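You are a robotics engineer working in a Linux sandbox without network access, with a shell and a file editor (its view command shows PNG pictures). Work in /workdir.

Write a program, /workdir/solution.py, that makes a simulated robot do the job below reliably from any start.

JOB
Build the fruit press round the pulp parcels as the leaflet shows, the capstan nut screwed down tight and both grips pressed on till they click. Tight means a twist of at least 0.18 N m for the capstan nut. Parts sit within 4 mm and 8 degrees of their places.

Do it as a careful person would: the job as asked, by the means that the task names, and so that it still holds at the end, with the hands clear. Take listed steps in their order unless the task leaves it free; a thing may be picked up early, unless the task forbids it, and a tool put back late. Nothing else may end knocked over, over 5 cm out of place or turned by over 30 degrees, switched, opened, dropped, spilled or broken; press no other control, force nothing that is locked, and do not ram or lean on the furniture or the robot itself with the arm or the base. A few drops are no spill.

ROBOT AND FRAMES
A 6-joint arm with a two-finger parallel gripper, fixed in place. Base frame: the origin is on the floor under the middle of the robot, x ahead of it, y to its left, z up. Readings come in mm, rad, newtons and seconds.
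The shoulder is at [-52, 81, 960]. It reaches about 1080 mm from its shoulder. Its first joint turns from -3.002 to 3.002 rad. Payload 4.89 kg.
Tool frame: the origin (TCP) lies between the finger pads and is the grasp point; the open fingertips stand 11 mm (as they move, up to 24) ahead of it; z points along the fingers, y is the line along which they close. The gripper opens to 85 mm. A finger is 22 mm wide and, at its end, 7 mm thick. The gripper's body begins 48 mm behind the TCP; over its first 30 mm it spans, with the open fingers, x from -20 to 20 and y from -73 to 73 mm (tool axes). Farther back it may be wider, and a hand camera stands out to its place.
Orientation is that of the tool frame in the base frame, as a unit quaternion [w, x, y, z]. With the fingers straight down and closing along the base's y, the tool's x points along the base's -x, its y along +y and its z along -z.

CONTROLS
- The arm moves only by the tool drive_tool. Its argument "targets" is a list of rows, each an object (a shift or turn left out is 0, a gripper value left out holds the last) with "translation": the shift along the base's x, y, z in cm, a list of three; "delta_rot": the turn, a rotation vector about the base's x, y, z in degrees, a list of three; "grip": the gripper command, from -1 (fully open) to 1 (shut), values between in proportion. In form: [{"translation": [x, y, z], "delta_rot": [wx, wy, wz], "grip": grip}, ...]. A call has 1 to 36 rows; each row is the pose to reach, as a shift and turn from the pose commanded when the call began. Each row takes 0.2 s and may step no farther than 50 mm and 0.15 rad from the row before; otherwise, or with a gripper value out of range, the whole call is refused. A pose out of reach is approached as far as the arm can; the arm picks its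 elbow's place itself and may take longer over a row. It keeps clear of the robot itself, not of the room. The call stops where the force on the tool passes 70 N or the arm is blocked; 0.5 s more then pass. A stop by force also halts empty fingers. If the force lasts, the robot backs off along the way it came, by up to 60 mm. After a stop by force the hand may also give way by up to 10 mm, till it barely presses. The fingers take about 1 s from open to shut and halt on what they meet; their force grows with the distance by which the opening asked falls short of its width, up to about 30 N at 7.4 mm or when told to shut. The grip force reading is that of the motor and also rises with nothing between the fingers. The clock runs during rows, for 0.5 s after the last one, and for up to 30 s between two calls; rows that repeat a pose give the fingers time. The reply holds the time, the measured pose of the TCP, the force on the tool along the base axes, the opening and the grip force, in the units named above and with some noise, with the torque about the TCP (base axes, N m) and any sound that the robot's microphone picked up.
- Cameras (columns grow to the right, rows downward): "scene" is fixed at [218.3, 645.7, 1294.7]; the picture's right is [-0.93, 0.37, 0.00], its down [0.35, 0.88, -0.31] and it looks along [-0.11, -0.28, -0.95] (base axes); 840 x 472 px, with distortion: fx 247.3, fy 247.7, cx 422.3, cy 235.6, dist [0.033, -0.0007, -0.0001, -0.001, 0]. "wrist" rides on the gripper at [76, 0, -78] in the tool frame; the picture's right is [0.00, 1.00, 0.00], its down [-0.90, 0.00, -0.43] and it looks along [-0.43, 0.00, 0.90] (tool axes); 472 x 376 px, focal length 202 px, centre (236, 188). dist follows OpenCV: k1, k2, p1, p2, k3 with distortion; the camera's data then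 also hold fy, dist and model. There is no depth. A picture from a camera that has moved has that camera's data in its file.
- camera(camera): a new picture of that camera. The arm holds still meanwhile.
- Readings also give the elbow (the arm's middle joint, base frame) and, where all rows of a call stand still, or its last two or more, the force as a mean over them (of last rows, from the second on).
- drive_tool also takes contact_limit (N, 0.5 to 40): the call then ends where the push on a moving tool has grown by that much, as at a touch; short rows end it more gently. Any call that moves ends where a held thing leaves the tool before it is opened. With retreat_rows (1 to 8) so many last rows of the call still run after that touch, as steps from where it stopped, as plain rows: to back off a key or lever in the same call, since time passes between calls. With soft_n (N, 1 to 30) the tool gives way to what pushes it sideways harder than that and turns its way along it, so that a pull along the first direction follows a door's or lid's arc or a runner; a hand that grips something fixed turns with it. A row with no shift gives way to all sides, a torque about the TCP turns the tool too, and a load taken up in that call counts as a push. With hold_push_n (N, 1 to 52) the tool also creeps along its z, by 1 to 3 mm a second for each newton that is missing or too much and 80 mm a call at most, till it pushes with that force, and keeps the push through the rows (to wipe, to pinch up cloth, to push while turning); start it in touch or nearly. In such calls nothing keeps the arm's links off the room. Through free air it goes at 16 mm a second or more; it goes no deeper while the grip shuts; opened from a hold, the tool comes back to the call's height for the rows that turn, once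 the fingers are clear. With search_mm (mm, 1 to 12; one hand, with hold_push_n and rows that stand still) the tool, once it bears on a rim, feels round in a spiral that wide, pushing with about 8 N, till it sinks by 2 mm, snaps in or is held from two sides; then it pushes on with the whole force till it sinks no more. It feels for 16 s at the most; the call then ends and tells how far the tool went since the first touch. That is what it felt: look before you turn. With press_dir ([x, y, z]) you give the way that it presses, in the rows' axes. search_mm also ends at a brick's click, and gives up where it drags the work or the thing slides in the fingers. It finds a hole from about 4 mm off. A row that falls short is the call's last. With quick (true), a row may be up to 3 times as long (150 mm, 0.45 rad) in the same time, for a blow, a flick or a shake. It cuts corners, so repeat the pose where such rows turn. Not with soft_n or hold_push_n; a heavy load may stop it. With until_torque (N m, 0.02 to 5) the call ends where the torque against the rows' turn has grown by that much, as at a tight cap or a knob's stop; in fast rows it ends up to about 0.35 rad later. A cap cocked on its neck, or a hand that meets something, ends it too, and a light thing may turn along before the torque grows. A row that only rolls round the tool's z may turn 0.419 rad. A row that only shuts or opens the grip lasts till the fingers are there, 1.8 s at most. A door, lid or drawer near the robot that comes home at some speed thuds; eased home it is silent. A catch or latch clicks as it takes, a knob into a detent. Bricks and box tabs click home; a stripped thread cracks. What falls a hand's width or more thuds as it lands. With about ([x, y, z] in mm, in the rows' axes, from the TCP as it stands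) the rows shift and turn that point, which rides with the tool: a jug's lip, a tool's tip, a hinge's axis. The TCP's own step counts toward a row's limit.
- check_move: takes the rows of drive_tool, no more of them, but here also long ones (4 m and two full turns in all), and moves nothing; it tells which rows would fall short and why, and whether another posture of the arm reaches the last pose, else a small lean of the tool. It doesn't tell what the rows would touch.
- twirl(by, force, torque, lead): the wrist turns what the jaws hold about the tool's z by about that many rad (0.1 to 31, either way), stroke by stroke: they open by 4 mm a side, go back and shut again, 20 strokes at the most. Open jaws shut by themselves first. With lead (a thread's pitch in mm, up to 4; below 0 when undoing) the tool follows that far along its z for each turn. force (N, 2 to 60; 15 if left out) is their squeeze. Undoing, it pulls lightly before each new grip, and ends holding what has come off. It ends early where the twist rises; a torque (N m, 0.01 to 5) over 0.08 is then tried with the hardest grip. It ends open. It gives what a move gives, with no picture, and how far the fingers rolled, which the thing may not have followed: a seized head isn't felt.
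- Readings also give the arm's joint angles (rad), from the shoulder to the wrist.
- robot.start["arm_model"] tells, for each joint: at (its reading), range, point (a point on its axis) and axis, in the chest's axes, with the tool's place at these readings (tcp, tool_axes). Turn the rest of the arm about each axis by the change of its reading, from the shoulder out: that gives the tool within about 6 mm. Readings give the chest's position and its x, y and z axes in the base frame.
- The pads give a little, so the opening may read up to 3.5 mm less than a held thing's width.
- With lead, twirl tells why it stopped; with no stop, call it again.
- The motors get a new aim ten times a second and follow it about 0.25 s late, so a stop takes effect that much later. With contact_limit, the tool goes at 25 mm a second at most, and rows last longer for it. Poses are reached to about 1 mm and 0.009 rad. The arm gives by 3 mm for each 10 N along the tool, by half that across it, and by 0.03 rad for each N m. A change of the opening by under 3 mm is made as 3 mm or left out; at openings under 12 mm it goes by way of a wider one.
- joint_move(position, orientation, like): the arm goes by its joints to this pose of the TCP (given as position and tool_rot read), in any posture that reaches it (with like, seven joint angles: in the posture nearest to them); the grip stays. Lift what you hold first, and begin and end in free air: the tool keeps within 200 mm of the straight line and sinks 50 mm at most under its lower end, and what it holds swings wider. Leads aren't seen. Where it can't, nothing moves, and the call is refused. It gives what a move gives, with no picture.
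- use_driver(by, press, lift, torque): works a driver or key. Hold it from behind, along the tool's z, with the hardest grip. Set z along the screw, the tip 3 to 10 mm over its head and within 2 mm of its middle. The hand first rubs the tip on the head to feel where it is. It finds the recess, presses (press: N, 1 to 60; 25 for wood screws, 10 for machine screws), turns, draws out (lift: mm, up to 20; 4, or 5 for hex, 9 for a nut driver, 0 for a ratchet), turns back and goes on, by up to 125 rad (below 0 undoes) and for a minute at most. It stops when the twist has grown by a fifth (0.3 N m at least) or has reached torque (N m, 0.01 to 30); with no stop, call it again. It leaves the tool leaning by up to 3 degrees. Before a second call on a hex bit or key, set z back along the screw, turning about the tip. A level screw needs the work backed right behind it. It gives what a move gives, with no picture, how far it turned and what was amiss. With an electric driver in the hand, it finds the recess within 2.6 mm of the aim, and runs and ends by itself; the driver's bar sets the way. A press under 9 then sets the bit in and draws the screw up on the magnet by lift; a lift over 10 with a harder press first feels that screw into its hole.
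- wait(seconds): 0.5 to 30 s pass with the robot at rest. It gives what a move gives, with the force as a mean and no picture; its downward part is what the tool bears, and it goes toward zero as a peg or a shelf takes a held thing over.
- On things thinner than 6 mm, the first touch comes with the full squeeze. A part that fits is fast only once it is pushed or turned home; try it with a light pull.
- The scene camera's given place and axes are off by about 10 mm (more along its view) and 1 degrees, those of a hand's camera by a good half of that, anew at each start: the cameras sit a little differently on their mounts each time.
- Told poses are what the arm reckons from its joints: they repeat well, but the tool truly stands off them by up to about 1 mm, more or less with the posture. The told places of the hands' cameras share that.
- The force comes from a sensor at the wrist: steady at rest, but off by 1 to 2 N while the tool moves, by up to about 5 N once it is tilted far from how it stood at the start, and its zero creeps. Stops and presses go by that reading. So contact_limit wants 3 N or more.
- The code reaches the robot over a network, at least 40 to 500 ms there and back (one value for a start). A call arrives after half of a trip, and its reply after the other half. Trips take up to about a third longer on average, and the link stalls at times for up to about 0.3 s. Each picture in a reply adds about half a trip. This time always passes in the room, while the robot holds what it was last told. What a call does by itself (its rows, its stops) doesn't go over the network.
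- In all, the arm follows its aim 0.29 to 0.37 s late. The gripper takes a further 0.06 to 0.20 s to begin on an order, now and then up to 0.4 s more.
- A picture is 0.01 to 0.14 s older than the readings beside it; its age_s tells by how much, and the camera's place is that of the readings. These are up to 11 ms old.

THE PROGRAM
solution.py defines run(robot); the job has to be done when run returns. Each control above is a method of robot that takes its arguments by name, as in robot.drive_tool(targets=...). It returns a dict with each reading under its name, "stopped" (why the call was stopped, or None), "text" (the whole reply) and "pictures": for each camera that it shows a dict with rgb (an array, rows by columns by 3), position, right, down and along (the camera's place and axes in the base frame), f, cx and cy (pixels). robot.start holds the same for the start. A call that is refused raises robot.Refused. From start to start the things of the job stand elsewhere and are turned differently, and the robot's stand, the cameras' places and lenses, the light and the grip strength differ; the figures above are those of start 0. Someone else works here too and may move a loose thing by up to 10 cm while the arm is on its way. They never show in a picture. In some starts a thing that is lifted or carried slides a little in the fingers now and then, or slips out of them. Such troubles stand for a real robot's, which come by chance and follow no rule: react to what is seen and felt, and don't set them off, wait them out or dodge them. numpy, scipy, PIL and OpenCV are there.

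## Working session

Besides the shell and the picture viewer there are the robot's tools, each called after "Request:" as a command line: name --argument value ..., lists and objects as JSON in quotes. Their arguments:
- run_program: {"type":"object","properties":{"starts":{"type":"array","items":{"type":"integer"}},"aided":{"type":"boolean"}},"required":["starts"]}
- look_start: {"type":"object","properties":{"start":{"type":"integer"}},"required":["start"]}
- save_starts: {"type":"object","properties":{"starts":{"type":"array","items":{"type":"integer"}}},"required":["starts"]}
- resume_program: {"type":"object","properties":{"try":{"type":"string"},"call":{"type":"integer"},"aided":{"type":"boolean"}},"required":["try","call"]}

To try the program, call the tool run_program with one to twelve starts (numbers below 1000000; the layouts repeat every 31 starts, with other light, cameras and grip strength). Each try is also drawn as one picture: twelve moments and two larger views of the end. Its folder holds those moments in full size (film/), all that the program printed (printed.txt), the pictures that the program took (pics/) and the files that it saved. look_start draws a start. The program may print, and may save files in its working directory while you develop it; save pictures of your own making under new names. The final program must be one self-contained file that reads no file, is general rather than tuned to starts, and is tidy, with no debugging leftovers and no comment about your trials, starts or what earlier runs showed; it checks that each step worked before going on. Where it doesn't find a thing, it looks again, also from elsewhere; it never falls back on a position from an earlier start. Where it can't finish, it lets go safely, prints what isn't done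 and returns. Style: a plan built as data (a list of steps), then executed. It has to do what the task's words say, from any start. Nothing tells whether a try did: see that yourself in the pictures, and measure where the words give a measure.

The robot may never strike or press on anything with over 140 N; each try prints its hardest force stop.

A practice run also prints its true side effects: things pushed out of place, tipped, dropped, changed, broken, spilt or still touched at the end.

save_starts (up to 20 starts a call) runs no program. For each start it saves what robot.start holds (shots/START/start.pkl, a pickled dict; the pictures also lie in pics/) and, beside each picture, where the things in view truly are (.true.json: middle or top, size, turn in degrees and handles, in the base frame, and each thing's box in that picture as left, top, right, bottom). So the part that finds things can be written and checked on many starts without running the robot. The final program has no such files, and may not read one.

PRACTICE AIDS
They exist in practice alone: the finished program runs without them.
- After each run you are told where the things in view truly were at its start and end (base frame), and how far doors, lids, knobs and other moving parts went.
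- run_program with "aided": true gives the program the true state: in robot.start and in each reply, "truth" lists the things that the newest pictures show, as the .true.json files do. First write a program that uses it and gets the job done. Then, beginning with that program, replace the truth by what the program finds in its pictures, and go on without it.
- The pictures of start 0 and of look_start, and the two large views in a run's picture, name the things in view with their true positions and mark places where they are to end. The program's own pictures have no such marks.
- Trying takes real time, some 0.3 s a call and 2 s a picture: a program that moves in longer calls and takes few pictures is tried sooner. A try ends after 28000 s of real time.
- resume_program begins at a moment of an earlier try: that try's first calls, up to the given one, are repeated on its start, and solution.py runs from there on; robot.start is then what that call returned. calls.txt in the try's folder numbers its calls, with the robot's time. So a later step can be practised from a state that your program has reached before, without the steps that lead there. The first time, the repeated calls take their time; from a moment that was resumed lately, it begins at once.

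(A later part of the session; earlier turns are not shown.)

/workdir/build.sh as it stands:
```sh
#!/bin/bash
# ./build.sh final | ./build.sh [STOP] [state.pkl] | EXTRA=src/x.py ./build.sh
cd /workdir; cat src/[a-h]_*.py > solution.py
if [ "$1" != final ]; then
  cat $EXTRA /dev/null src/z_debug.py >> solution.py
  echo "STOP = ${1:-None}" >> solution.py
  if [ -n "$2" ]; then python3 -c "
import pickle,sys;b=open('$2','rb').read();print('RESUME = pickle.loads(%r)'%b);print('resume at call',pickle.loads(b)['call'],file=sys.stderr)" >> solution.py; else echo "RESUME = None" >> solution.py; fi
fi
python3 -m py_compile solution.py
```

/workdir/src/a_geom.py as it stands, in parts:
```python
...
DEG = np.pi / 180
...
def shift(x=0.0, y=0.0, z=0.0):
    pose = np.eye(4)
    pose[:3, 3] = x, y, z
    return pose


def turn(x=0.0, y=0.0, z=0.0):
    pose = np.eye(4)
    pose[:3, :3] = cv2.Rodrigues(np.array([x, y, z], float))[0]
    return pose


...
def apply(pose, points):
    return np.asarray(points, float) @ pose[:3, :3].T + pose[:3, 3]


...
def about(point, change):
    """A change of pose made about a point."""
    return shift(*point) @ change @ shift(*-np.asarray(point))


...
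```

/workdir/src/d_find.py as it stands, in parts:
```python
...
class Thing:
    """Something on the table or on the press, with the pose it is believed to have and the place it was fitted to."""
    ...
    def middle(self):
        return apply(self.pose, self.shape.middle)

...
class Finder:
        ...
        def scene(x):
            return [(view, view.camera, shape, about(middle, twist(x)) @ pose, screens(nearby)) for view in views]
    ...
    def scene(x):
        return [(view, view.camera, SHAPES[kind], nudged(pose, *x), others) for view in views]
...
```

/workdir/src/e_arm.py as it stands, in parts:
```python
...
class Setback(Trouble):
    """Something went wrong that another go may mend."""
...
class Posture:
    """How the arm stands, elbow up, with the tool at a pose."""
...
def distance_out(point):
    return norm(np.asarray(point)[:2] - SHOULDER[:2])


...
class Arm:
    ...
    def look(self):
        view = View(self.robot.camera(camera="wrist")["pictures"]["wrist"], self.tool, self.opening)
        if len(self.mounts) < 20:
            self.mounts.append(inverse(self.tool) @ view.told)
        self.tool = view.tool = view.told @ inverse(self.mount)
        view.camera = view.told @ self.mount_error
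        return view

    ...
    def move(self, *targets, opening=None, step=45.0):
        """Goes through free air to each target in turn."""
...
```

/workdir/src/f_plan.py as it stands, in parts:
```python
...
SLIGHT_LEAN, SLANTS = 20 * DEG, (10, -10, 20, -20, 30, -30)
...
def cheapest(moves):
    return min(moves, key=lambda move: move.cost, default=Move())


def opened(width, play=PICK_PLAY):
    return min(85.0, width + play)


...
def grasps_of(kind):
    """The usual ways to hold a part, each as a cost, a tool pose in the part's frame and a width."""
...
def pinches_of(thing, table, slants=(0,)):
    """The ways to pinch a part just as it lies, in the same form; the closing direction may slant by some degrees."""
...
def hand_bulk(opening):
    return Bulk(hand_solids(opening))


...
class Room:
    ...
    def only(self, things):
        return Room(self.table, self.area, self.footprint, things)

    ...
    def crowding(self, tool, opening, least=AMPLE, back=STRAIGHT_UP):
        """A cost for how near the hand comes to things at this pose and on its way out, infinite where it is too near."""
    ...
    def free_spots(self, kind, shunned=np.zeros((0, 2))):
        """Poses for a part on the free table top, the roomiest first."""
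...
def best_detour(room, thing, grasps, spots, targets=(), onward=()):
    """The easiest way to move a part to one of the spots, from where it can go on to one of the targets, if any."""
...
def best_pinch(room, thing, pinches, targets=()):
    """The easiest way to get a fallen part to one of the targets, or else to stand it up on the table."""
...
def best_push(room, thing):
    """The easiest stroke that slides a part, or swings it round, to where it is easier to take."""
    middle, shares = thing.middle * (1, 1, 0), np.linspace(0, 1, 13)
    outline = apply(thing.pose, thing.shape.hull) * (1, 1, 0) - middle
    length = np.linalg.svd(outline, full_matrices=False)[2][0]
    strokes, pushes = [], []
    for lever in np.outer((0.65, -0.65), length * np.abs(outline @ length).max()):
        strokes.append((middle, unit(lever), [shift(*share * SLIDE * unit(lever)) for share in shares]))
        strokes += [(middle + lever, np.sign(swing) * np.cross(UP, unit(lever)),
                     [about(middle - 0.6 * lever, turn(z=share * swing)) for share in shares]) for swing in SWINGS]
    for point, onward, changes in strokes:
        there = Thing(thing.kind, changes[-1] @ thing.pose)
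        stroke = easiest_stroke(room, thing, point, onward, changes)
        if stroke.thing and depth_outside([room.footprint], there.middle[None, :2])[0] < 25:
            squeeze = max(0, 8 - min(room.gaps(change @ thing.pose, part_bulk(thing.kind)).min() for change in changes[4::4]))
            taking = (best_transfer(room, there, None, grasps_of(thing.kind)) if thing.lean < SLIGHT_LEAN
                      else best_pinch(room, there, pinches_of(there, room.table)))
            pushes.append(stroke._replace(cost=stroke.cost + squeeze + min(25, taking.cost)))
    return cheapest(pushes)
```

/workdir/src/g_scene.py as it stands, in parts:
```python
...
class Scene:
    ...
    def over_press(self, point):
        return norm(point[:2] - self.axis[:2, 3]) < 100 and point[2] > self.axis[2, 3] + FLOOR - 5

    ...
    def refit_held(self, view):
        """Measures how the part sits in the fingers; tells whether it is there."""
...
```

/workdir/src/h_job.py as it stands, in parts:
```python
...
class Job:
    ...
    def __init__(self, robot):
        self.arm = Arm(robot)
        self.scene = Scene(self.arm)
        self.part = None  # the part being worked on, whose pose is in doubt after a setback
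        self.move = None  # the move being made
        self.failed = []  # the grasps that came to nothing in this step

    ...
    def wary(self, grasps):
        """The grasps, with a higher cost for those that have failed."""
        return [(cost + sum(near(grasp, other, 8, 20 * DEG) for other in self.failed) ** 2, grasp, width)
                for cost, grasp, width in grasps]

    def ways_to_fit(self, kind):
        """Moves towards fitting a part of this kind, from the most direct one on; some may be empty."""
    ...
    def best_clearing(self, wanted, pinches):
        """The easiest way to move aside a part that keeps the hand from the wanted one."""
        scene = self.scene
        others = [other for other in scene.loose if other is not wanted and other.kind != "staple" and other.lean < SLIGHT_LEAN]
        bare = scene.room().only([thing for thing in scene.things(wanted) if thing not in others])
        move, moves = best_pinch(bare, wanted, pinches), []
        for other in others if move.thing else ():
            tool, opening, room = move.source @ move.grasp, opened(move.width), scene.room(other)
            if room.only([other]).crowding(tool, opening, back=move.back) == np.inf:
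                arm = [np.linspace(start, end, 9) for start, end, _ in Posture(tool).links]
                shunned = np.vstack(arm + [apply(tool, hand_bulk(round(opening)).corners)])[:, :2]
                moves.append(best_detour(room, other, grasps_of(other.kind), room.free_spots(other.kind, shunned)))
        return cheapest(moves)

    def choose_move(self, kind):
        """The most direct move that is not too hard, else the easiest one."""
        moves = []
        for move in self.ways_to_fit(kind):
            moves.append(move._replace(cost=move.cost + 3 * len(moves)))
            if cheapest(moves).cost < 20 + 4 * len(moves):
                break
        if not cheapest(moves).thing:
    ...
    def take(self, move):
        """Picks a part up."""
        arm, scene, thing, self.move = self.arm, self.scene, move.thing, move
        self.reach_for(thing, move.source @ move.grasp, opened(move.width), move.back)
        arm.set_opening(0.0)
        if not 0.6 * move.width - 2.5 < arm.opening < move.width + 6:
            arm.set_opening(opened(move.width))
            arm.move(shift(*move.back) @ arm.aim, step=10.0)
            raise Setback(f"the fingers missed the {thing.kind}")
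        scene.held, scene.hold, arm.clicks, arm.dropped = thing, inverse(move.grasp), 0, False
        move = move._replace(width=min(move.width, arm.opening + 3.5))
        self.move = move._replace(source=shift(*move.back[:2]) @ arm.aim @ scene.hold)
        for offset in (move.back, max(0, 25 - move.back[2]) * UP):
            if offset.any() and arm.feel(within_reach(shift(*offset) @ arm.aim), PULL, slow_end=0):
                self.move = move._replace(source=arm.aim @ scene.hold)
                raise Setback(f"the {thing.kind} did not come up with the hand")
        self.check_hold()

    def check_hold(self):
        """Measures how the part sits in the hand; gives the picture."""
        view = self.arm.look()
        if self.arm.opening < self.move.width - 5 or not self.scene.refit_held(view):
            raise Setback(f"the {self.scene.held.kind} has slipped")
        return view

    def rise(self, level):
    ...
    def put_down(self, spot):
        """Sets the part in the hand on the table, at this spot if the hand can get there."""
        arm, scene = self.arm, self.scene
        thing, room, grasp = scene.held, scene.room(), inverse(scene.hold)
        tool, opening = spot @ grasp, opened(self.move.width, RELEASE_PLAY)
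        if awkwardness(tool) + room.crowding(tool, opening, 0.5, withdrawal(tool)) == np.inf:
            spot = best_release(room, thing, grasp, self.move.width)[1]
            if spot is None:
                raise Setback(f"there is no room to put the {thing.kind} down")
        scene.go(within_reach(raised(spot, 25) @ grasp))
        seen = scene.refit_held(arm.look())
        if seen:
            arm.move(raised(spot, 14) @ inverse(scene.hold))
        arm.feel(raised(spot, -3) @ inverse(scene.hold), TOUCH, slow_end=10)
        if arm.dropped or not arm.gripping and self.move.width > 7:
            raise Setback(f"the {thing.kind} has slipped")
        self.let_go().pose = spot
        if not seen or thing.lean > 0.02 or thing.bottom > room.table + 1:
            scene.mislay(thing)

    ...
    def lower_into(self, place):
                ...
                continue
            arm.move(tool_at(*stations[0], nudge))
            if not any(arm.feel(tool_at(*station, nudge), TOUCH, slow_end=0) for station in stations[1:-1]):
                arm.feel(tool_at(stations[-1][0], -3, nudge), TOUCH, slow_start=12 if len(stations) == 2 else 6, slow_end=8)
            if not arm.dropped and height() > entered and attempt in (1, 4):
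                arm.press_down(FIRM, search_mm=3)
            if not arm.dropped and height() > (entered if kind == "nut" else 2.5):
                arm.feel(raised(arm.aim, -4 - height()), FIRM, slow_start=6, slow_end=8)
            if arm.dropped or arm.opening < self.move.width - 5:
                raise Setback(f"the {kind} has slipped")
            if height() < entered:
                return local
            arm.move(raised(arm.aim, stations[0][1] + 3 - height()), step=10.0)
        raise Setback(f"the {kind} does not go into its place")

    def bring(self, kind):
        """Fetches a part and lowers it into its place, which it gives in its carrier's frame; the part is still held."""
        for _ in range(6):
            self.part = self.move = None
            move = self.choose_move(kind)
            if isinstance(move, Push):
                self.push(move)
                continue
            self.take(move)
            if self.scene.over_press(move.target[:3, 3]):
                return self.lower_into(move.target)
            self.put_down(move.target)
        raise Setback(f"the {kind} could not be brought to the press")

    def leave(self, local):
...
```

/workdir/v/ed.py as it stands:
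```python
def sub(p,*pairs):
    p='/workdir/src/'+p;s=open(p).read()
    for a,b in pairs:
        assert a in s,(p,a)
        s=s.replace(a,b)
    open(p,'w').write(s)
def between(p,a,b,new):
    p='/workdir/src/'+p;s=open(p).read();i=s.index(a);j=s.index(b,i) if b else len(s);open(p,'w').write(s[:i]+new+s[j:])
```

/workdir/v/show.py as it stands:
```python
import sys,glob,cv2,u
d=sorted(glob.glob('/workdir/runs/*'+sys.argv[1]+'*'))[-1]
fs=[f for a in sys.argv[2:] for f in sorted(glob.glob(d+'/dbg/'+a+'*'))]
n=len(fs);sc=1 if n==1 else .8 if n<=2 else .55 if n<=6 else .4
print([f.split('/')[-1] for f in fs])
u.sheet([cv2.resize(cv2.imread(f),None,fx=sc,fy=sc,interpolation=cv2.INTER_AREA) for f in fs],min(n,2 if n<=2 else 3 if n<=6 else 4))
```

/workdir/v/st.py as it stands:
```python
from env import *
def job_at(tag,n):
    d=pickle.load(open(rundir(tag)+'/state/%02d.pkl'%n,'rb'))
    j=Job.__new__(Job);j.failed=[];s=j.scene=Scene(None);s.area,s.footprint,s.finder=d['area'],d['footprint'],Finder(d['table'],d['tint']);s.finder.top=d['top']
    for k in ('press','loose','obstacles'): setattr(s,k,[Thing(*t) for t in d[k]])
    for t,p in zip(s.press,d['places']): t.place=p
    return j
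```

```bash
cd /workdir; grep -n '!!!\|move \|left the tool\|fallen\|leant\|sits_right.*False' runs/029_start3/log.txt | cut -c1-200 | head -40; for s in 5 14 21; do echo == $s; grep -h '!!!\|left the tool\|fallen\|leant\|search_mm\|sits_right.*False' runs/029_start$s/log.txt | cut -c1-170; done
```

```text
7:[45 88s] move disc lean 0 cost 3.9 tilt 46 cam low w 25 back [0. 0. 0.] -> press tilt 46 lean 0 at [ 696. -205.  759.] r 668 cpu 1.1
14:[53 104s]   drive_tool {} z [701.8, -375.3, 967.3] F [-1.2, -0.4, -1.3] T [0.03, -0.26, 0.12] op 0.0 33.4 stopped in row 13: the held thing left the tool; the commanded pose is now the measured one
15:[53 104s] !!!!! Setback the arm was stopped: stopped in row 13: the held thing left the tool; the commanded pose is now the measured one
21:[62 119s] fallen disc score 1.01 lean 0 bottom 0.0 at [ 738. -329.  757.] up [-0.  0.  1.] cpu 0
23:[62 119s] move disc lean 0 cost 5.1 tilt 46 cam low w 25 back [0. 0. 0.] -> press tilt 46 lean 0 at [ 738. -329.  757.] r 754 cpu 1.2
42:[80 156s] move parcel lean 0 cost 5.2 tilt 28 cam low w 41 back [0. 0. 0.] -> press tilt 28 lean 0 at [ 867. -347.  768.] r 878 cpu 0.8
61:[98 189s] move parcel lean 0 cost 20.9 tilt 42 cam high w 54 back [0. 0. 0.] -> [ 747. -187.  740.] tilt 45 lean 5 at [1079. -340.  769.] r 1074 cpu 1.9
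67:[105 206s] !!!!! Setback the parcel has slipped
76:[119 231s] fallen parcel score 0.87 lean 13 bottom 0.0 at [1086. -341.  772.] up [-0.1 -0.2  1. ] cpu 10
77:[125 248s] fallen parcel score 0.98 lean 0 bottom 0.0 at [1083. -339.  768.] up [-0. -0.  1.] cpu 0
79:[125 248s] move parcel lean 0 cost 21.3 tilt 53 cam high w 50 back [0. 0. 0.] -> [ 746. -186.  740.] tilt 54 lean 5 at [1083. -339.  768.] r 1078 cpu 1.5
85:[132 266s] !!!!! Setback the parcel has slipped
94:[146 290s] fallen parcel score 0.49 lean 53 bottom 0.0 at [1112. -326.  773.] up [ 0.3 -0.7  0.6] cpu 10
95:[152 308s] fallen parcel score 1.03 lean 0 bottom 0.0 at [1100. -330.  768.] up [0. 0. 1.] cpu 0
97:[152 308s] move half lean 0 cost 12.4 tilt 0 cam low w 10 back [0. 0. 0.] -> [ 884. -102.  739.] tilt 0 lean 0 at [855. -96. 783.] r 801 cpu 2.9
109:[165 334s] move half lean 0 cost 15.2 tilt 28 cam low w 10 back [0. 0. 0.] -> [ 778. -178.  739.] tilt 28 lean 0 at [ 976. -182.  782.] r 934 cpu 2.1
122:[179 357s] move half lean 0 cost 12.1 tilt 0 cam low w 10 back [0. 0. 0.] -> [ 778. -178.  739.] tilt 0 lean 0 at [ 778. -175.  781.] r 739 cpu 2.2
135:[193 377s] move half lean 0 cost 12.1 tilt 0 cam low w 10 back [0. 0. 0.] -> [ 778. -178.  739.] tilt 0 lean 0 at [ 778. -175.  781.] r 739 cpu 2.2
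148:[207 398s] move half lean 0 cost 12.1 tilt 0 cam low w 10 back [0. 0. 0.] -> [ 778. -178.  739.] tilt 0 lean 0 at [ 778. -175.  781.] r 739 cpu 2.4
161:[221 418s] move half lean 0 cost 12.1 tilt 0 cam low w 10 back [0. 0. 0.] -> [ 778. -178.  739.] tilt 0 lean 0 at [ 778. -175.  781.] r 739 cpu 2.4
174:[235 438s] !!!!! Setback the parcel could not be brought to the press
179:[244 452s] fallen half score 1.05 lean 0 bottom 0.0 at [ 779. -175.  781.] up [0. 0. 1.] cpu 2
181:[244 452s] move half lean 0 cost 12.1 tilt 0 cam low w 10 back [0. 0. 0.] -> [ 778. -178.  739.] tilt 0 lean 0 at [ 779. -175.  781.] r 740 cpu 2.2
193:[257 475s] move half lean 0 cost 12.1 tilt 0 cam low w 10 back [0. 0. 0.] -> [ 778. -178.  739.] tilt 0 lean 0 at [ 778. -175.  781.] r 739 cpu 2.2
206:[271 496s] move half lean 0 cost 12.1 tilt 0 cam low w 10 back [0. 0. 0.] -> [ 778. -178.  739.] tilt 0 lean 0 at [ 778. -175.  781.] r 739 cpu 2.5
219:[285 516s] move half lean 0 cost 12.1 tilt 0 cam low w 10 back [0. 0. 0.] -> [ 778. -178.  739.] tilt 0 lean 0 at [ 778. -175.  781.] r 739 cpu 2.4
232:[299 537s] move half lean 0 cost 12.1 tilt 0 cam low w 10 back [0. 0. 0.] -> [ 778. -178.  739.] tilt 0 lean 0 at [ 778. -175.  781.] r 739 cpu 2.2
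245:[313 557s] move half lean 0 cost 12.1 tilt 0 cam low w 10 back [0. 0. 0.] -> [ 778. -178.  739.] tilt 0 lean 0 at [ 778. -175.  781.] r 739 cpu 2.3
258:[327 577s] !!!!! Setback the parcel could not be brought to the press
263:[336 590s] fallen half score 1.06 lean 0 bottom 0.0 at [ 780. -176.  781.] up [-0. -0.  1.] cpu 2
265:[336 590s] move half lean 0 cost 12.1 tilt 0 cam low w 10 back [0. 0. 0.] -> [ 778. -178.  739.] tilt 0 lean 0 at [ 780. -176.  781.] r 741 cpu 1.9
277:[349 614s] move half lean 0 cost 12.1 tilt 0 cam low w 10 back [0. 0. 0.] -> [ 778. -178.  739.] tilt 0 lean 0 at [ 778. -175.  781.] r 739 cpu 1.8
290:[363 634s] move half lean 0 cost 12.1 tilt 0 cam low w 10 back [0. 0. 0.] -> [ 778. -178.  739.] tilt 0 lean 0 at [ 778. -175.  781.] r 739 cpu 2.2
303:[377 654s] move half lean 0 cost 12.1 tilt 0 cam low w 10 back [0. 0. 0.] -> [ 778. -178.  739.] tilt 0 lean 0 at [ 778. -175.  781.] r 739 cpu 2.1
316:[391 674s] move half lean 0 cost 12.1 tilt 0 cam low w 10 back [0. 0. 0.] -> [ 778. -178.  739.] tilt 0 lean 0 at [ 778. -175.  781.] r 739 cpu 2.2
329:[405 694s] move half lean 0 cost 12.1 tilt 0 cam low w 10 back [0. 0. 0.] -> [ 778. -178.  739.] tilt 0 lean 0 at [ 778. -175.  781.] r 739 cpu 2.2
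342:[419 714s] !!!!! Setback the parcel could not be brought to the press
347:[428 727s] fallen half score 1.04 lean 0 bottom 0.0 at [ 779. -175.  781.] up [-0.  0.  1.] cpu 2
349:[428 727s] move half lean 0 cost 12.1 tilt 0 cam low w 10 back [0. 0. 0.] -> [ 778. -178.  739.] tilt 0 lean 0 at [ 779. -175.  781.] r 740 cpu 2.2
361:[441 751s] move half lean 0 cost 12.1 tilt 0 cam low w 10 back [0. 0. 0.] -> [ 778. -178.  739.] tilt 0 lean 0 at [ 778. -175.  781.] r 739 cpu 1.8
== 5
[94 200s] fallen parcel score 1.12 lean 0 bottom 0.0 at [ 778. -193.  768.] up [ 0. -0.  1.] cpu 0
[102 220s]   drive_tool {} z [754.0, -205.6, 879.6] F [0.0, -0.4, 0.0] T [0.08, -0.02, -0.01] op 0.0 15.1 stopped in row 8: the held thing left the tool; the commanded po
[102 220s] !!!!! Setback the arm was stopped: stopped in row 8: the held thing left the tool; the commanded pose is now the measured one
[111 236s] fallen parcel score 1.08 lean 0 bottom 0.0 at [ 762. -213.  768.] up [ 0. -0.  1.] cpu 0
[137 292s]   drive_tool {} z [891.6, -252.0, 865.5] F [-0.8, -1.1, 0.3] T [0.17, -0.07, 0.07] op 0.0 19.0 stopped in row 6: the held thing left the tool; the commanded po
[137 292s] !!!!! Setback the arm was stopped: stopped in row 6: the held thing left the tool; the commanded pose is now the measured one
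[146 307s] fallen half score 1.19 lean 0 bottom 0.0 at [ 940. -192.  782.] up [ 0. -0.  1.] cpu 2
[295 609s]   drive_tool {} z [619.8, -643.6, 798.7] F [0.0, -0.7, 0.4] T [0.17, -0.02, 0.02] op 0.0 16.0 stopped in row 6: the held thing left the tool; the commanded pos
[295 609s] !!!!! Setback the arm was stopped: stopped in row 6: the held thing left the tool; the commanded pose is now the measured one
[304 625s] fallen plate score 1.22 lean 0 bottom 0.0 at [ 601. -728.  748.] up [0. 0. 1.] cpu 0
== 14
[95 229s] !!!!! Setback the parcel has slipped
[109 255s] fallen parcel score 1.01 lean 0 bottom 0.0 at [954. 581. 768.] up [ 0. -0.  1.] cpu 0
[130 308s] fallen parcel score 1.13 lean 0 bottom 0.0 at [681. 347. 768.] up [ 0. -0.  1.] cpu 0
== 21
[94 195s] fallen parcel score 1.07 lean 0 bottom 0.0 at [237. 688. 768.] up [-0.  0.  1.] cpu 0
[114 236s] !!!!! Setback the half was not where it had been
[122 252s] fallen half score 1.13 lean 0 bottom 0.0 at [222. 864. 781.] up [-0.  0.  1.] cpu 2
[148 306s]   drive_tool {} z [295.0, 812.5, 866.7] F [0.4, 0.0, -0.1] T [0.0, 0.06, 0.03] op 0.0 22.1 stopped in row 11: the held thing left the tool; the commanded pose 
[148 306s] !!!!! Setback the arm was stopped: stopped in row 11: the held thing left the tool; the commanded pose is now the measured one
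[157 321s] fallen half score 1.10 lean 0 bottom 0.0 at [215. 788. 781.] up [-0.  0.  1.] cpu 2
```

```bash
cd /workdir && sed -n 61,96p runs/029_start3/log.txt | cut -c1-210; grep -B8 -A3 'has slipped' runs/029_start14/log.txt | cut -c1-200; cd v; python3 show.py 029_start3 100_ 105_ 125_ 127_ 132_ 146_
```

```text
[98 189s] move parcel lean 0 cost 20.9 tilt 42 cam high w 54 back [0. 0. 0.] -> [ 747. -187.  740.] tilt 45 lean 5 at [1079. -340.  769.] r 1074 cpu 1.9
[100 197s] recheck parcel True [ 0.8  1.  -0.1] [ 0.   0.  -0.9] ag 0.61 at [1078. -341.  769.]
[101 199s]   drive_tool {} z 849.9 F [0.4, -0.5, -0.6] T [0.1, -0.04, 0.08] op 69.2 0.0 
[102 203s]   drive_tool {'contact_limit': 6.0} z 784.2 F [0.2, -0.5, -1.0] T [0.07, -0.08, 0.09] op 69.2 0.1 
[103 205s]   drive_tool {} z 788.5 F [-1.0, -0.5, 4.3] T [0.03, 0.0, 0.06] op 47.6 38.5 mean force: [-0.96, -0.06, 2.87]
[104 206s]   drive_tool {'contact_limit': 18.0} z 809.2 F [0.0, -0.3, -3.1] T [0.07, -0.1, 0.06] op 45.2 38.3 
[105 206s] !!!!! Setback the parcel has slipped
[106 208s]   wait {'seconds': 0.5} z 809.2 F [0.1, -0.7, -3.4] T [0.12, -0.12, 0.09] op 45.2 37.9 mean force: [0.1, -0.6, -3.25]
[108 215s]   drive_tool {'contact_limit': 6.0} z 791.1 F [0.6, -0.6, -0.9] T [0.03, -0.11, 0.1] op 45.2 37.1 stopped in row 23: the force on the tool changed by as much as was asked; the commanded pose now lies
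[109 216s]   drive_tool {} z 791.2 F [0.4, -0.5, -1.3] T [0.07, -0.11, 0.09] op 59.2 0.1 mean force: [0.48, -0.47, -1.32]
[110 219s]   drive_tool {'contact_limit': 6.0} z 824.5 F [-0.2, -0.6, -1.0] T [0.09, -0.13, 0.09] op 59.2 0.1 
[111 220s] put_back -> None
[112 221s] recover -> None
[112 221s] ===== 3 second pulp parcel real 212 cpu 25
[113 222s]   drive_tool {} z 886.5 F [0.2, -0.6, -1.5] T [0.07, -0.15, 0.09] op 59.2 0.0 mean force: [0.35, -0.73, -1.37]
[119 231s] fallen parcel score 0.87 lean 13 bottom 0.0 at [1086. -341.  772.] up [-0.1 -0.2  1. ] cpu 10
[125 248s] fallen parcel score 0.98 lean 0 bottom 0.0 at [1083. -339.  768.] up [-0. -0.  1.] cpu 0
[125 248s] seek parcel -> None
[125 248s] move parcel lean 0 cost 21.3 tilt 53 cam high w 50 back [0. 0. 0.] -> [ 746. -186.  740.] tilt 54 lean 5 at [1083. -339.  768.] r 1078 cpu 1.5
[127 257s] recheck parcel True [-0.4 -0.1 -0.2] [ 0.   0.  -0.1] ag 0.65 at [1083. -340.  767.]
[128 258s]   drive_tool {} z 847.6 F [-0.4, -0.5, -1.4] T [0.05, -0.22, 0.11] op 64.3 0.0 
[129 262s]   drive_tool {'contact_limit': 6.0} z 787.9 F [-1.1, -0.8, -1.0] T [0.09, -0.23, 0.17] op 64.3 0.1 
[130 264s]   drive_tool {} z 789.7 F [-1.0, -1.1, 2.3] T [-0.08, -0.17, 0.09] op 46.8 39.0 mean force: [-1.31, -0.83, 1.21]
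[131 266s]   drive_tool {'contact_limit': 18.0} z 812.0 F [-1.4, -0.9, -3.5] T [0.12, -0.27, 0.19] op 42.8 39.9 
[132 266s] !!!!! Setback the parcel has slipped
[133 267s]   wait {'seconds': 0.5} z 812.1 F [-1.1, -1.0, -3.6] T [0.12, -0.25, 0.21] op 42.8 40.2 mean force: [-1.18, -0.95, -3.41]
[135 272s]   drive_tool {'contact_limit': 6.0} z 818.0 F [-6.7, 0.9, 9.1] T [0.15, -0.21, 0.15] op 5.2 1.8 stopped in row 15: the force on the tool changed by as much as was asked; the commanded pose now lies o
[136 275s]   drive_tool {} z 817.3 F [-0.2, -0.8, -1.4] T [0.08, -0.2, 0.15] op 58.0 0.0 mean force: [-0.21, -0.92, -1.47]
[137 278s]   drive_tool {'contact_limit': 6.0} z 838.5 F [-1.1, -0.9, -1.3] T [0.1, -0.25, 0.17] op 58.0 0.0 
[138 280s] put_back -> None
[139 281s] recover -> None
[139 281s] ===== 3 second pulp parcel real 269 cpu 37
[140 282s]   drive_tool {} z 901.8 F [-1.0, -0.5, -1.8] T [0.04, -0.3, 0.13] op 58.0 0.0 mean force: [-0.96, -0.56, -1.86]
[146 290s] fallen parcel score 0.49 lean 53 bottom 0.0 at [1112. -326.  773.] up [ 0.3 -0.7  0.6] cpu 10
[152 308s] fallen parcel score 1.03 lean 0 bottom 0.0 at [1100. -330.  768.] up [0. 0. 1.] cpu 0
[152 308s] seek parcel -> None
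[87 209s] put_down -> None
[87 209s] move parcel lean 0 cost 20.3 tilt 47 cam low w 58 back [0. 0. 0.] -> [681. 348. 741.] tilt 50 lean 5 at [950. 582. 769.] r 1063 cpu 1.8
[88 212s]   drive_tool {} z 875.6 F [0.8, 1.2, -1.2] T [-0.17, 0.05, -0.1] op 18.4 0.2 mean force: [0.8, 1.12, -1.23]
[90 218s] recheck parcel True [-1.4  0.2 -0.7] [0.  0.  1.6] ag 0.54 at [949. 581. 768.]
[91 221s]   drive_tool {} z 849.3 F [1.3, 2.0, -0.5] T [-0.18, 0.13, -0.07] op 73.9 0.1 
[92 225s]   drive_tool {'contact_limit': 6.0} z 783.2 F [1.5, 2.4, -0.7] T [-0.21, 0.12, -0.11] op 73.9 0.2 
[93 227s]   drive_tool {} z 784.2 F [1.9, 2.0, 1.2] T [-0.02, 0.08, -0.07] op 56.0 27.4 mean force: [1.79, 2.04, 0.32]
[94 229s]   drive_tool {'contact_limit': 18.0} z 807.9 F [1.6, 2.0, -3.3] T [-0.14, 0.1, -0.07] op 52.8 27.2 
[95 229s] !!!!! Setback the parcel has slipped
[96 231s]   wait {'seconds': 0.5} z 808.0 F [1.4, 1.9, -3.3] T [-0.13, 0.08, -0.07] op 52.8 27.6 mean force: [1.45, 2.01, -3.34]
[98 239s]   drive_tool {'contact_limit': 6.0} z 787.7 F [1.6, 2.0, 0.0] T [-0.19, 0.13, -0.1] op 52.8 27.0 stopped in row 25: the force on the tool changed by as much as was asked; the commanded pose 
[99 240s]   drive_tool {} z 787.8 F [1.2, 2.2, -0.5] T [-0.22, 0.11, -0.12] op 65.9 0.2 mean force: [1.32, 2.03, -0.45]
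['100_recheck.jpg', '125_fallen.jpg', '127_recheck.jpg', '146_fallen.jpg']
```

View /workdir/v/t.png

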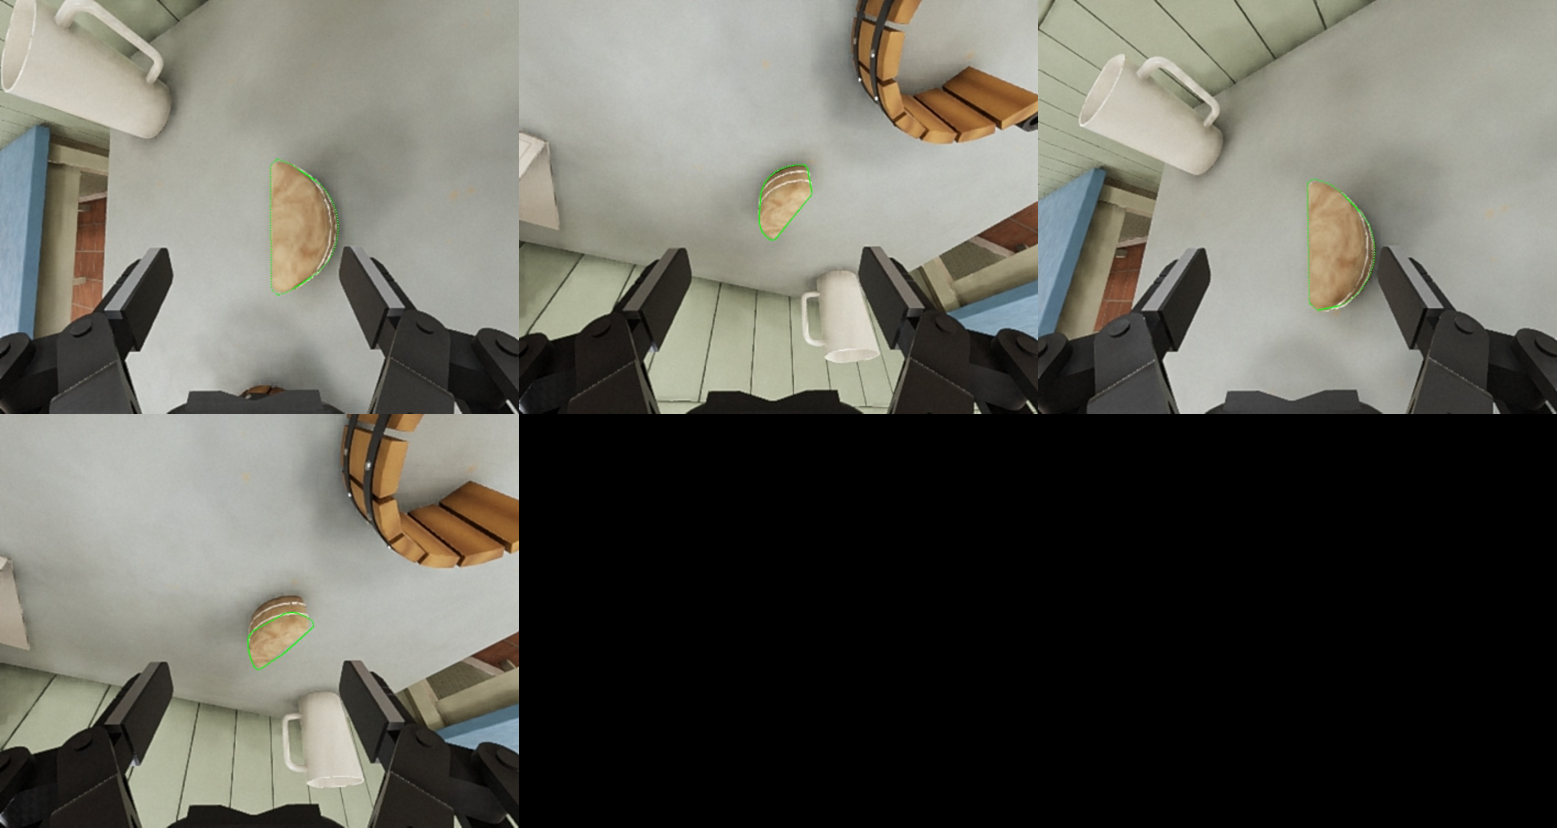

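```bash
cd /workdir/v && python3 - <<'E'
from ed import *
sub('h_job.py',
("""        if not 0.6 * move.width - 2.5 < arm.opening < move.width + 6:
""", """        if not (self.has_hold() and arm.opening < move.width + 6):
"""),
("""        move = move._replace(width=min(move.width, arm.opening + 3.5))
""", ""),
("""    def check_hold(self):
        \"\"\"Measures how the part sits in the hand; gives the picture.\"\"\"
        view = self.arm.look()
        if self.arm.opening < self.move.width - 5 or not self.scene.refit_held(view):
            raise Setback(f"the {self.scene.held.kind} has slipped")
        return view
""", """    def has_hold(self):
        return self.arm.opening > 0.6 * self.move.width - 2.5

    def check_hold(self):
        \"\"\"Measures how the part sits in the hand; gives the picture.\"\"\"
        view = self.arm.look()
        if not (self.has_hold() and self.scene.refit_held(view)):
            raise Setback(f"the {self.scene.held.kind} has slipped")
        self.move = self.move._replace(width=min(self.move.width, self.arm.opening + 3.5))
        return view
"""),
("if arm.dropped or not arm.gripping and self.move.width > 7:", "if arm.dropped or not self.has_hold():"),
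("if arm.dropped or arm.opening < self.move.width - 5:", "if arm.dropped or not self.has_hold():"),
("""                moves.append(best_detour(room, other, grasps_of(other.kind), room.free_spots(other.kind, shunned)))
""", """                spots = (spot for spot in room.free_spots(other.kind, shunned) if not blocks(Thing(other.kind, spot)))
                moves.append(best_detour(room, other, self.wary(grasps_of(other.kind)), spots))
"""),
("""        move, moves = best_pinch(bare, wanted, pinches), []
        for other in others if move.thing else ():
            tool, opening, room = move.source @ move.grasp, opened(move.width), scene.room(other)
            if room.only([other]).crowding(tool, opening, back=move.back) == np.inf:
                arm = [np.linspace(start, end, 9) for start, end, _ in Posture(tool).links]
                shunned = np.vstack(arm + [apply(tool, hand_bulk(round(opening)).corners)])[:, :2]
                spots = (spot for spot in room.free_spots(other.kind, shunned) if not blocks(Thing(other.kind, spot)))
                moves.append(best_detour(room, other, self.wary(grasps_of(other.kind)), spots))
        return cheapest(moves)
""", """        move, moves = best_pinch(bare, wanted, pinches), []
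        if not move.thing:
            return move
        tool, opening = move.source @ move.grasp, opened(move.width)
        arm = [np.linspace(start, end, 9) for start, end, _ in Posture(tool).links]
        shunned = np.vstack(arm + [apply(tool, hand_bulk(round(opening)).corners)])[:, :2]

        def in_the_way(thing):
            return bare.only([thing]).crowding(tool, opening, back=move.back) == np.inf

        for other in filter(in_the_way, others):
            room = scene.room(other)
            spots = (spot for spot in room.free_spots(other.kind, shunned) if not in_the_way(Thing(other.kind, spot)))
            moves.append(best_detour(room, other, self.wary(grasps_of(other.kind)), spots))
        return cheapest(moves)
"""),
("""            self.put_down(move.target)
""", """            self.put_down(move.target)
            self.failed.append(move.grasp)
"""),
("self.failed = []  # the grasps that came to nothing in this step", "self.failed = []  # the grasps of this step that did not get the part into its place"),
)
E
cat > t17.py <<'E'
from st import *
j=job_at('029_start3',3);s=j.scene;p=[t for t in s.loose if t.kind=='parcel'][0]
p.pose=shift(*(np.array([1100,-330])-p.middle[:2]))@about(p.middle,turn(z=-5*DEG))@p.pose
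for k in range(5):
    t0=time.time();m=j.choose_move('parcel');T=m.way[0] if isinstance(m,Push) else m.source@m.grasp
    print(type(m).__name__,m.thing.kind,m.thing.middle.round(),'->',Thing(m.thing.kind,m.target).middle.round(),round(m.cost),T[:3,2].round(2),round(time.time()-t0));m.thing.pose=m.target
    if s.over_press(m.target[:3,3]):break
E
python3 t17.py; cd ..; EXTRA=src/x6.py ./build.sh
```

```text
Move half [855. -96. 783.] -> [ 426. -646.  781.] 17 [ 0.  0. -1.] 3
Push parcel [1100. -330.  769.] -> [1108. -326.  769.] 43 [ 0.63 -0.19 -0.75] 2Traceback (most recent call last):
  File "/workdir/v/t17.py", line 5, in <module>
    t0=time.time();m=j.choose_move('parcel');T=m.way[0] if isinstance(m,Push) else m.source@m.grasp
                     ~~~~~~~~~~~~~^^^^^^^^^^
  File "/workdir/src/h_job.py", line 140, in choose_move
    raise Trouble(f"there is no way to take hold of the {kind}")
env.Trouble: there is no way to take hold of the parcel
```

```bash
cd /workdir/v && cat > t17.py <<'E'
from st import *
for xy in ((1100,-330),(1090,-335)):
  j=job_at('029_start3',3);s=j.scene;p=[t for t in s.loose if t.kind=='parcel'][0]
  p.pose=shift(*(np.array(xy)-p.middle[:2]))@about(p.middle,turn(z=-5*DEG))@p.pose
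  for k in range(5):
    print([round(m.cost,1) for m in j.ways_to_fit('parcel')])
    pin=pinches_of(p,s.finder.table,SLANTS);bare=s.room().only(s.press);m=best_pinch(bare,p,pin);print('  bare',len(pin),m.cost,m.thing and (m.source@m.grasp)[:3,2].round(2),m.back)
    try: m=j.choose_move('parcel')
    except Trouble: break
    T=m.way[0] if isinstance(m,Push) else m.source@m.grasp
    print(type(m).__name__,m.thing.kind,m.thing.middle.round(),'->',Thing(m.thing.kind,m.target).middle.round(),round(m.cost),T[:3,2].round(2));m.thing.pose=m.target
    if s.over_press(m.target[:3,3]):break
E
python3 t17.py
```

```text
[inf, inf, inf, inf, np.float64(5.0), np.float64(28.2)]
  bare 1 13.276422640667871 [ 0.73 -0.42 -0.54] [0. 0. 0.]
Move half [855. -96. 783.] -> [ 426. -646.  781.] 17 [ 0.  0. -1.]
[inf, inf, inf, inf, inf, np.float64(28.2)]
  bare 1 13.276422640667871 [ 0.73 -0.42 -0.54] [0. 0. 0.]
Push parcel [1100. -330.  769.] -> [1108. -326.  769.] 43 [ 0.63 -0.19 -0.75]
[inf, inf, inf, inf, inf, inf]
  bare 0 inf None [0. 0. 0.]
[inf, inf, inf, np.float64(12.1), np.float64(5.0), inf]
  bare 12 10.974140808527306 [ 0.66 -0.5  -0.56] [0. 0. 0.]
Move parcel [1090. -335.  769.] -> [ 745. -188.  769.] 21 [ 0.68 -0.22 -0.7 ]
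[np.float64(5.2), np.float64(5.8), np.float64(2.8), np.float64(4.2), inf, np.float64(2.3)]
  bare 925 4.818583940488763 [ 0.05 -0.27 -0.96] [0. 0. 0.]
Move parcel [ 745. -188.  769.] -> [ 708. -495.  827.] 5 [ 0.19 -0.16 -0.97]
```

```bash
cd /workdir/v && python3 - <<'E'
from ed import *
sub('f_plan.py',
("""            pushes.append(stroke._replace(cost=stroke.cost + squeeze + min(25, taking.cost)))
""", """            farther = (distance_out(there.middle) - distance_out(middle)) / 10
            pushes.append(stroke._replace(cost=stroke.cost + squeeze + min(25 + farther, taking.cost)))
"""))
E
cd ..; EXTRA=src/x6.py ./build.sh
```

```text
(no output)
```

Request:
run_program --starts '[3,9,16,22]'

```text
start 3: the program ran to its end; ended at 318 s after 147 calls; force stops 0; side effects: none; picture: runs/030_start3/film.png
truly, at the start (base frame, mm): fruit press pan middle [672.0, -460.0, 846.0], turned -135.0 degrees; drain disc middle [696.0, -205.0, 758.0], turned -159.0 degrees; pulp parcel middle [866.0, -347.0, 769.0], turned -8.0 degrees; basket half middle [856.0, -96.0, 782.0], turned 68.0 degrees; locking staple middle [295.0, -637.0, 769.0], turned -150.0 degrees; pressing board middle [476.0, -559.0, 757.0], turned -142.0 degrees; pressing block middle [543.0, -349.0, 752.0], turned -5.0 degrees; pulp parcel middle [1078.0, -340.0, 769.0], turned 133.0 degrees; basket half middle [976.0, -181.0, 782.0], turned -140.0 degrees; locking staple middle [260.0, -657.0, 769.0], turned -150.0 degrees; pressing board middle [405.0, -495.0, 757.0], turned 54.0 degrees; pressing block middle [756.0, -622.0, 752.0], turned 150.0 degrees; pressure plate middle [568.0, -605.0, 749.0], turned 38.0 degrees; capstan nut middle [409.0, -706.0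, 754.0], turned 23.0 degrees; wooden grip middle [324.0, -563.0, 752.0], turned -122.0 degrees; wooden grip middle [291.0, -742.0, 752.0], turned 88.0 degrees
truly, at the end (base frame, mm): fruit press pan middle [672.0, -460.0, 846.0], turned -135.0 degrees; drain disc middle [685.0, -253.0, 762.0], turned -127.0 degrees; pulp parcel middle [866.0, -347.0, 769.0], turned -8.0 degrees; basket half middle [856.0, -96.0, 782.0], turned 68.0 degrees; locking staple middle [295.0, -637.0, 769.0], turned -150.0 degrees; pressing board middle [476.0, -559.0, 757.0], turned -142.0 degrees; pressing block middle [543.0, -349.0, 752.0], turned -5.0 degrees; pulp parcel middle [1078.0, -340.0, 769.0], turned 133.0 degrees; basket half middle [976.0, -181.0, 782.0], turned -140.0 degrees; locking staple middle [260.0, -657.0, 769.0], turned -150.0 degrees; pressing board middle [405.0, -495.0, 757.0], turned 54.0 degrees; pressing block middle [756.0, -622.0, 752.0], turned 150.0 degrees; pressure plate middle [568.0, -605.0, 749.0], turned 38.0 degrees; capstan nut middle [409.0, -706.0, 754.0], turned 23.0 degrees; wooden grip middle [324.0, -563.0, 752.0], turned -122.0 degrees; wooden grip middle [291.0, -742.0, 752.0], turned 88.0 degrees
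Stopped: a disc was not found
Not done: drain disc over the spindle; first pulp parcel; second pulp parcel; first basket half; second basket half; first locking staple; second locking staple; first pressing board; second pressing board; first pressing block; second pressing block; pressure plate; capstan nut screwed down tight; first grip pressed on; second grip pressed on; check that the nut is still tight

start 9: the program ran to its end; ended at 2666 s after 1179 calls; force stops 0; side effects: none; picture: runs/030_start9/film.png
truly, at the start (base frame, mm): fruit press pan middle [624.0, 45.0, 846.0], turned -178.0 degrees; drain disc middle [563.0, 380.0, 758.0], turned -90.0 degrees; pulp parcel middle [463.0, 71.0, 769.0], turned 89.0 degrees; basket half middle [637.0, 545.0, 782.0], turned -23.0 degrees; locking staple middle [572.0, -306.0, 769.0], turned -128.0 degrees; pressing board middle [500.0, -161.0, 757.0], turned 3.0 degrees; pressing block middle [747.0, -138.0, 752.0], turned 172.0 degrees; pulp parcel middle [728.0, 254.0, 769.0], turned 24.0 degrees; basket half middle [728.0, 387.0, 782.0], turned -179.0 degrees; locking staple middle [547.0, -337.0, 769.0], turned -128.0 degrees; pressing board middle [606.0, -174.0, 757.0], turned -94.0 degrees; pressing block middle [783.0, 48.0, 752.0], turned -176.0 degrees; pressure plate middle [841.0, -264.0, 749.0], turned -5.0 degrees; capstan nut middle [693.0, -295.0, 754.0], turned 72.0 degrees; wooden grip middle [457.0, -283.0, 752.0], turned 23.0 degrees; wooden grip middle [842.0, -180.0, 752.0], turned 32.0 degrees
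truly, at the end (base frame, mm): fruit press pan middle [624.0, 45.0, 846.0], turned -178.0 degrees; drain disc middle [625.0, 31.0, 813.0], turned -118.0 degrees; pulp parcel middle [623.0, 66.0, 828.0], turned 1.0 degrees; basket half middle [623.0, 67.0, 837.0], turned 2.0 degrees; locking staple middle [738.0, 11.0, 744.0], turned 5.0 degrees; pressing board middle [500.0, -161.0, 757.0], turned 3.0 degrees; pressing block middle [747.0, -138.0, 752.0], turned 172.0 degrees; pulp parcel middle [625.0, -6.0, 828.0], turned 1.0 degrees; basket half middle [625.0, -6.0, 837.0], turned -178.0 degrees; locking staple middle [707.0, 33.0, 872.0], turned 3.0 degrees; pressing board middle [605.0, -176.0, 757.0], turned -93.0 degrees; pressing block middle [789.0, 49.0, 752.0], turned -167.0 degrees; pressure plate middle [841.0, -264.0, 749.0], turned -5.0 degrees; capstan nut middle [693.0, -295.0, 754.0], turned 72.0 degrees; wooden grip middle [457.0, -283.0, 752.0], turned 23.0 degrees; wooden grip middle [842.0, -180.0, 752.0], turned 32.0 degrees
Stopped: there is no way to take hold of the staple
Not done: second locking staple; first pressing board; second pressing board; first pressing block; second pressing block; pressure plate; capstan nut screwed down tight; first grip pressed on; second grip pressed on; check that the nut is still tight

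start 16: the program ran to its end; ended at 634 s after 256 calls; force stops 0; side effects: none; picture: runs/030_start16/film.png
truly, at the start (base frame, mm): fruit press pan middle [700.0, 150.0, 846.0], turned -90.0 degrees; drain disc middle [541.0, 391.0, 758.0], turned 37.0 degrees; pulp parcel middle [805.0, 336.0, 769.0], turned -172.0 degrees; basket half middle [530.0, 613.0, 782.0], turned -88.0 degrees; locking staple middle [561.0, -141.0, 769.0], turned -83.0 degrees; pressing board middle [762.0, -23.0, 757.0], turned -92.0 degrees; pressing block middle [887.0, 88.0, 752.0], turned 148.0 degrees; pulp parcel middle [829.0, 525.0, 769.0], turned -75.0 degrees; basket half middle [686.0, 505.0, 782.0], turned 97.0 degrees; locking staple middle [565.0, -181.0, 769.0], turned -83.0 degrees; pressing board middle [794.0, -238.0, 757.0], turned -174.0 degrees; pressing block middle [653.0, -107.0, 752.0], turned 138.0 degrees; pressure plate middle [666.0, -318.0, 749.0], turned 77.0 degrees; capstan nut middle [855.0, -41.0, 754.0], turned 102.0 degrees; wooden grip middle [542.0, -338.0, 752.0], turned 156.0 degrees; wooden grip middle [647.0, 6.0, 752.0], turned -159.0 degrees
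truly, at the end (base frame, mm): fruit press pan middle [700.0, 150.0, 846.0], turned -90.0 degrees; drain disc middle [715.0, 150.0, 813.0], turned 15.0 degrees; pulp parcel middle [679.0, 149.0, 828.0], turned 89.0 degrees; basket half middle [762.0, 144.0, 845.0], turned -79.0 degrees; locking staple middle [561.0, -141.0, 769.0], turned -83.0 degrees; pressing board middle [762.0, -23.0, 757.0], turned -92.0 degrees; pressing block middle [887.0, 88.0, 752.0], turned 148.0 degrees; pulp parcel middle [749.0, 146.0, 828.0], turned -79.0 degrees; basket half middle [686.0, 505.0, 782.0], turned 97.0 degrees; locking staple middle [565.0, -181.0, 769.0], turned -83.0 degrees; pressing board middle [794.0, -238.0, 757.0], turned -174.0 degrees; pressing block middle [653.0, -107.0, 752.0], turned 138.0 degrees; pressure plate middle [666.0, -318.0, 749.0], turned 77.0 degrees; capstan nut middle [855.0, -41.0, 754.0], turned 102.0 degrees; wooden grip middle [542.0, -338.0, 752.0], turned 156.0 degrees; wooden grip middle [647.0, 6.0, 752.0], turned -159.0 degrees
Stopped: there is no way to take hold of the half
Not done: first basket half; second basket half; first locking staple; second locking staple; first pressing board; second pressing board; first pressing block; second pressing block; pressure plate; capstan nut screwed down tight; first grip pressed on; second grip pressed on; check that the nut is still tight

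start 22: the program ran to its end; ended at 6320 s after 2512 calls; force stops 0; side effects: press drain was dropped, not set down; press pulp0 was dropped, not set down; press basket0 was dropped, not set down; picture: runs/030_start22/film.png
truly, at the start (base frame, mm): fruit press pan middle [827.0, 62.0, 846.0], turned -175.0 degrees; drain disc middle [621.0, 193.0, 758.0], turned -94.0 degrees; pulp parcel middle [761.0, 293.0, 769.0], turned -112.0 degrees; basket half middle [628.0, 433.0, 782.0], turned -83.0 degrees; locking staple middle [631.0, -396.0, 769.0], turned -75.0 degrees; pressing board middle [672.0, -83.0, 757.0], turned -89.0 degrees; pressing block middle [777.0, -150.0, 752.0], turned 88.0 degrees; pulp parcel middle [967.0, 410.0, 769.0], turned 2.0 degrees; basket half middle [802.0, 507.0, 782.0], turned -74.0 degrees; locking staple middle [641.0, -434.0, 769.0], turned -75.0 degrees; pressing board middle [648.0, -260.0, 757.0], turned 135.0 degrees; pressing block middle [762.0, -363.0, 752.0], turned 78.0 degrees; pressure plate middle [974.0, -242.0, 749.0], turned -180.0 degrees; capstan nut middle [878.0, -238.0, 754.0], turned 94.0 degrees; wooden grip middle [566.0, -127.0, 752.0], turned 43.0 degrees; wooden grip middle [810.0, -280.0, 752.0], turned 92.0 degrees
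truly, at the end (base frame, mm): fruit press pan middle [827.0, 62.0, 846.0], turned -175.0 degrees; pulp parcel middle [831.0, 11.0, 828.0], turned -176.0 degrees; basket half middle [825.0, 84.0, 837.0], turned 5.0 degrees; locking staple middle [601.0, 114.0, 744.0], turned -117.0 degrees; pressing board middle [625.0, 290.0, 757.0], turned 0.0 degrees; pressing block middle [777.0, -150.0, 752.0], turned 88.0 degrees; pulp parcel middle [823.0, 82.0, 828.0], turned 4.0 degrees; basket half middle [831.0, 11.0, 837.0], turned -175.0 degrees; locking staple middle [745.0, 39.0, 872.0], turned 6.0 degrees; pressing board middle [648.0, -260.0, 757.0], turned 135.0 degrees; pressing block middle [694.0, 452.0, 752.0], turned 103.0 degrees; pressure plate middle [974.0, -242.0, 749.0], turned -180.0 degrees; capstan nut middle [878.0, -238.0, 754.0], turned 94.0 degrees; wooden grip middle [566.0, -127.0, 752.0], turned 43.0 degrees
Stopped: the arm was stopped: test drop; the staple could not be brought to the press; the staple needs another grasp
Not done: second locking staple; first pressing board; second pressing board; first pressing block; second pressing block; pressure plate; capstan nut screwed down tight; first grip pressed on; second grip pressed on; check that the nut is still tight
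```

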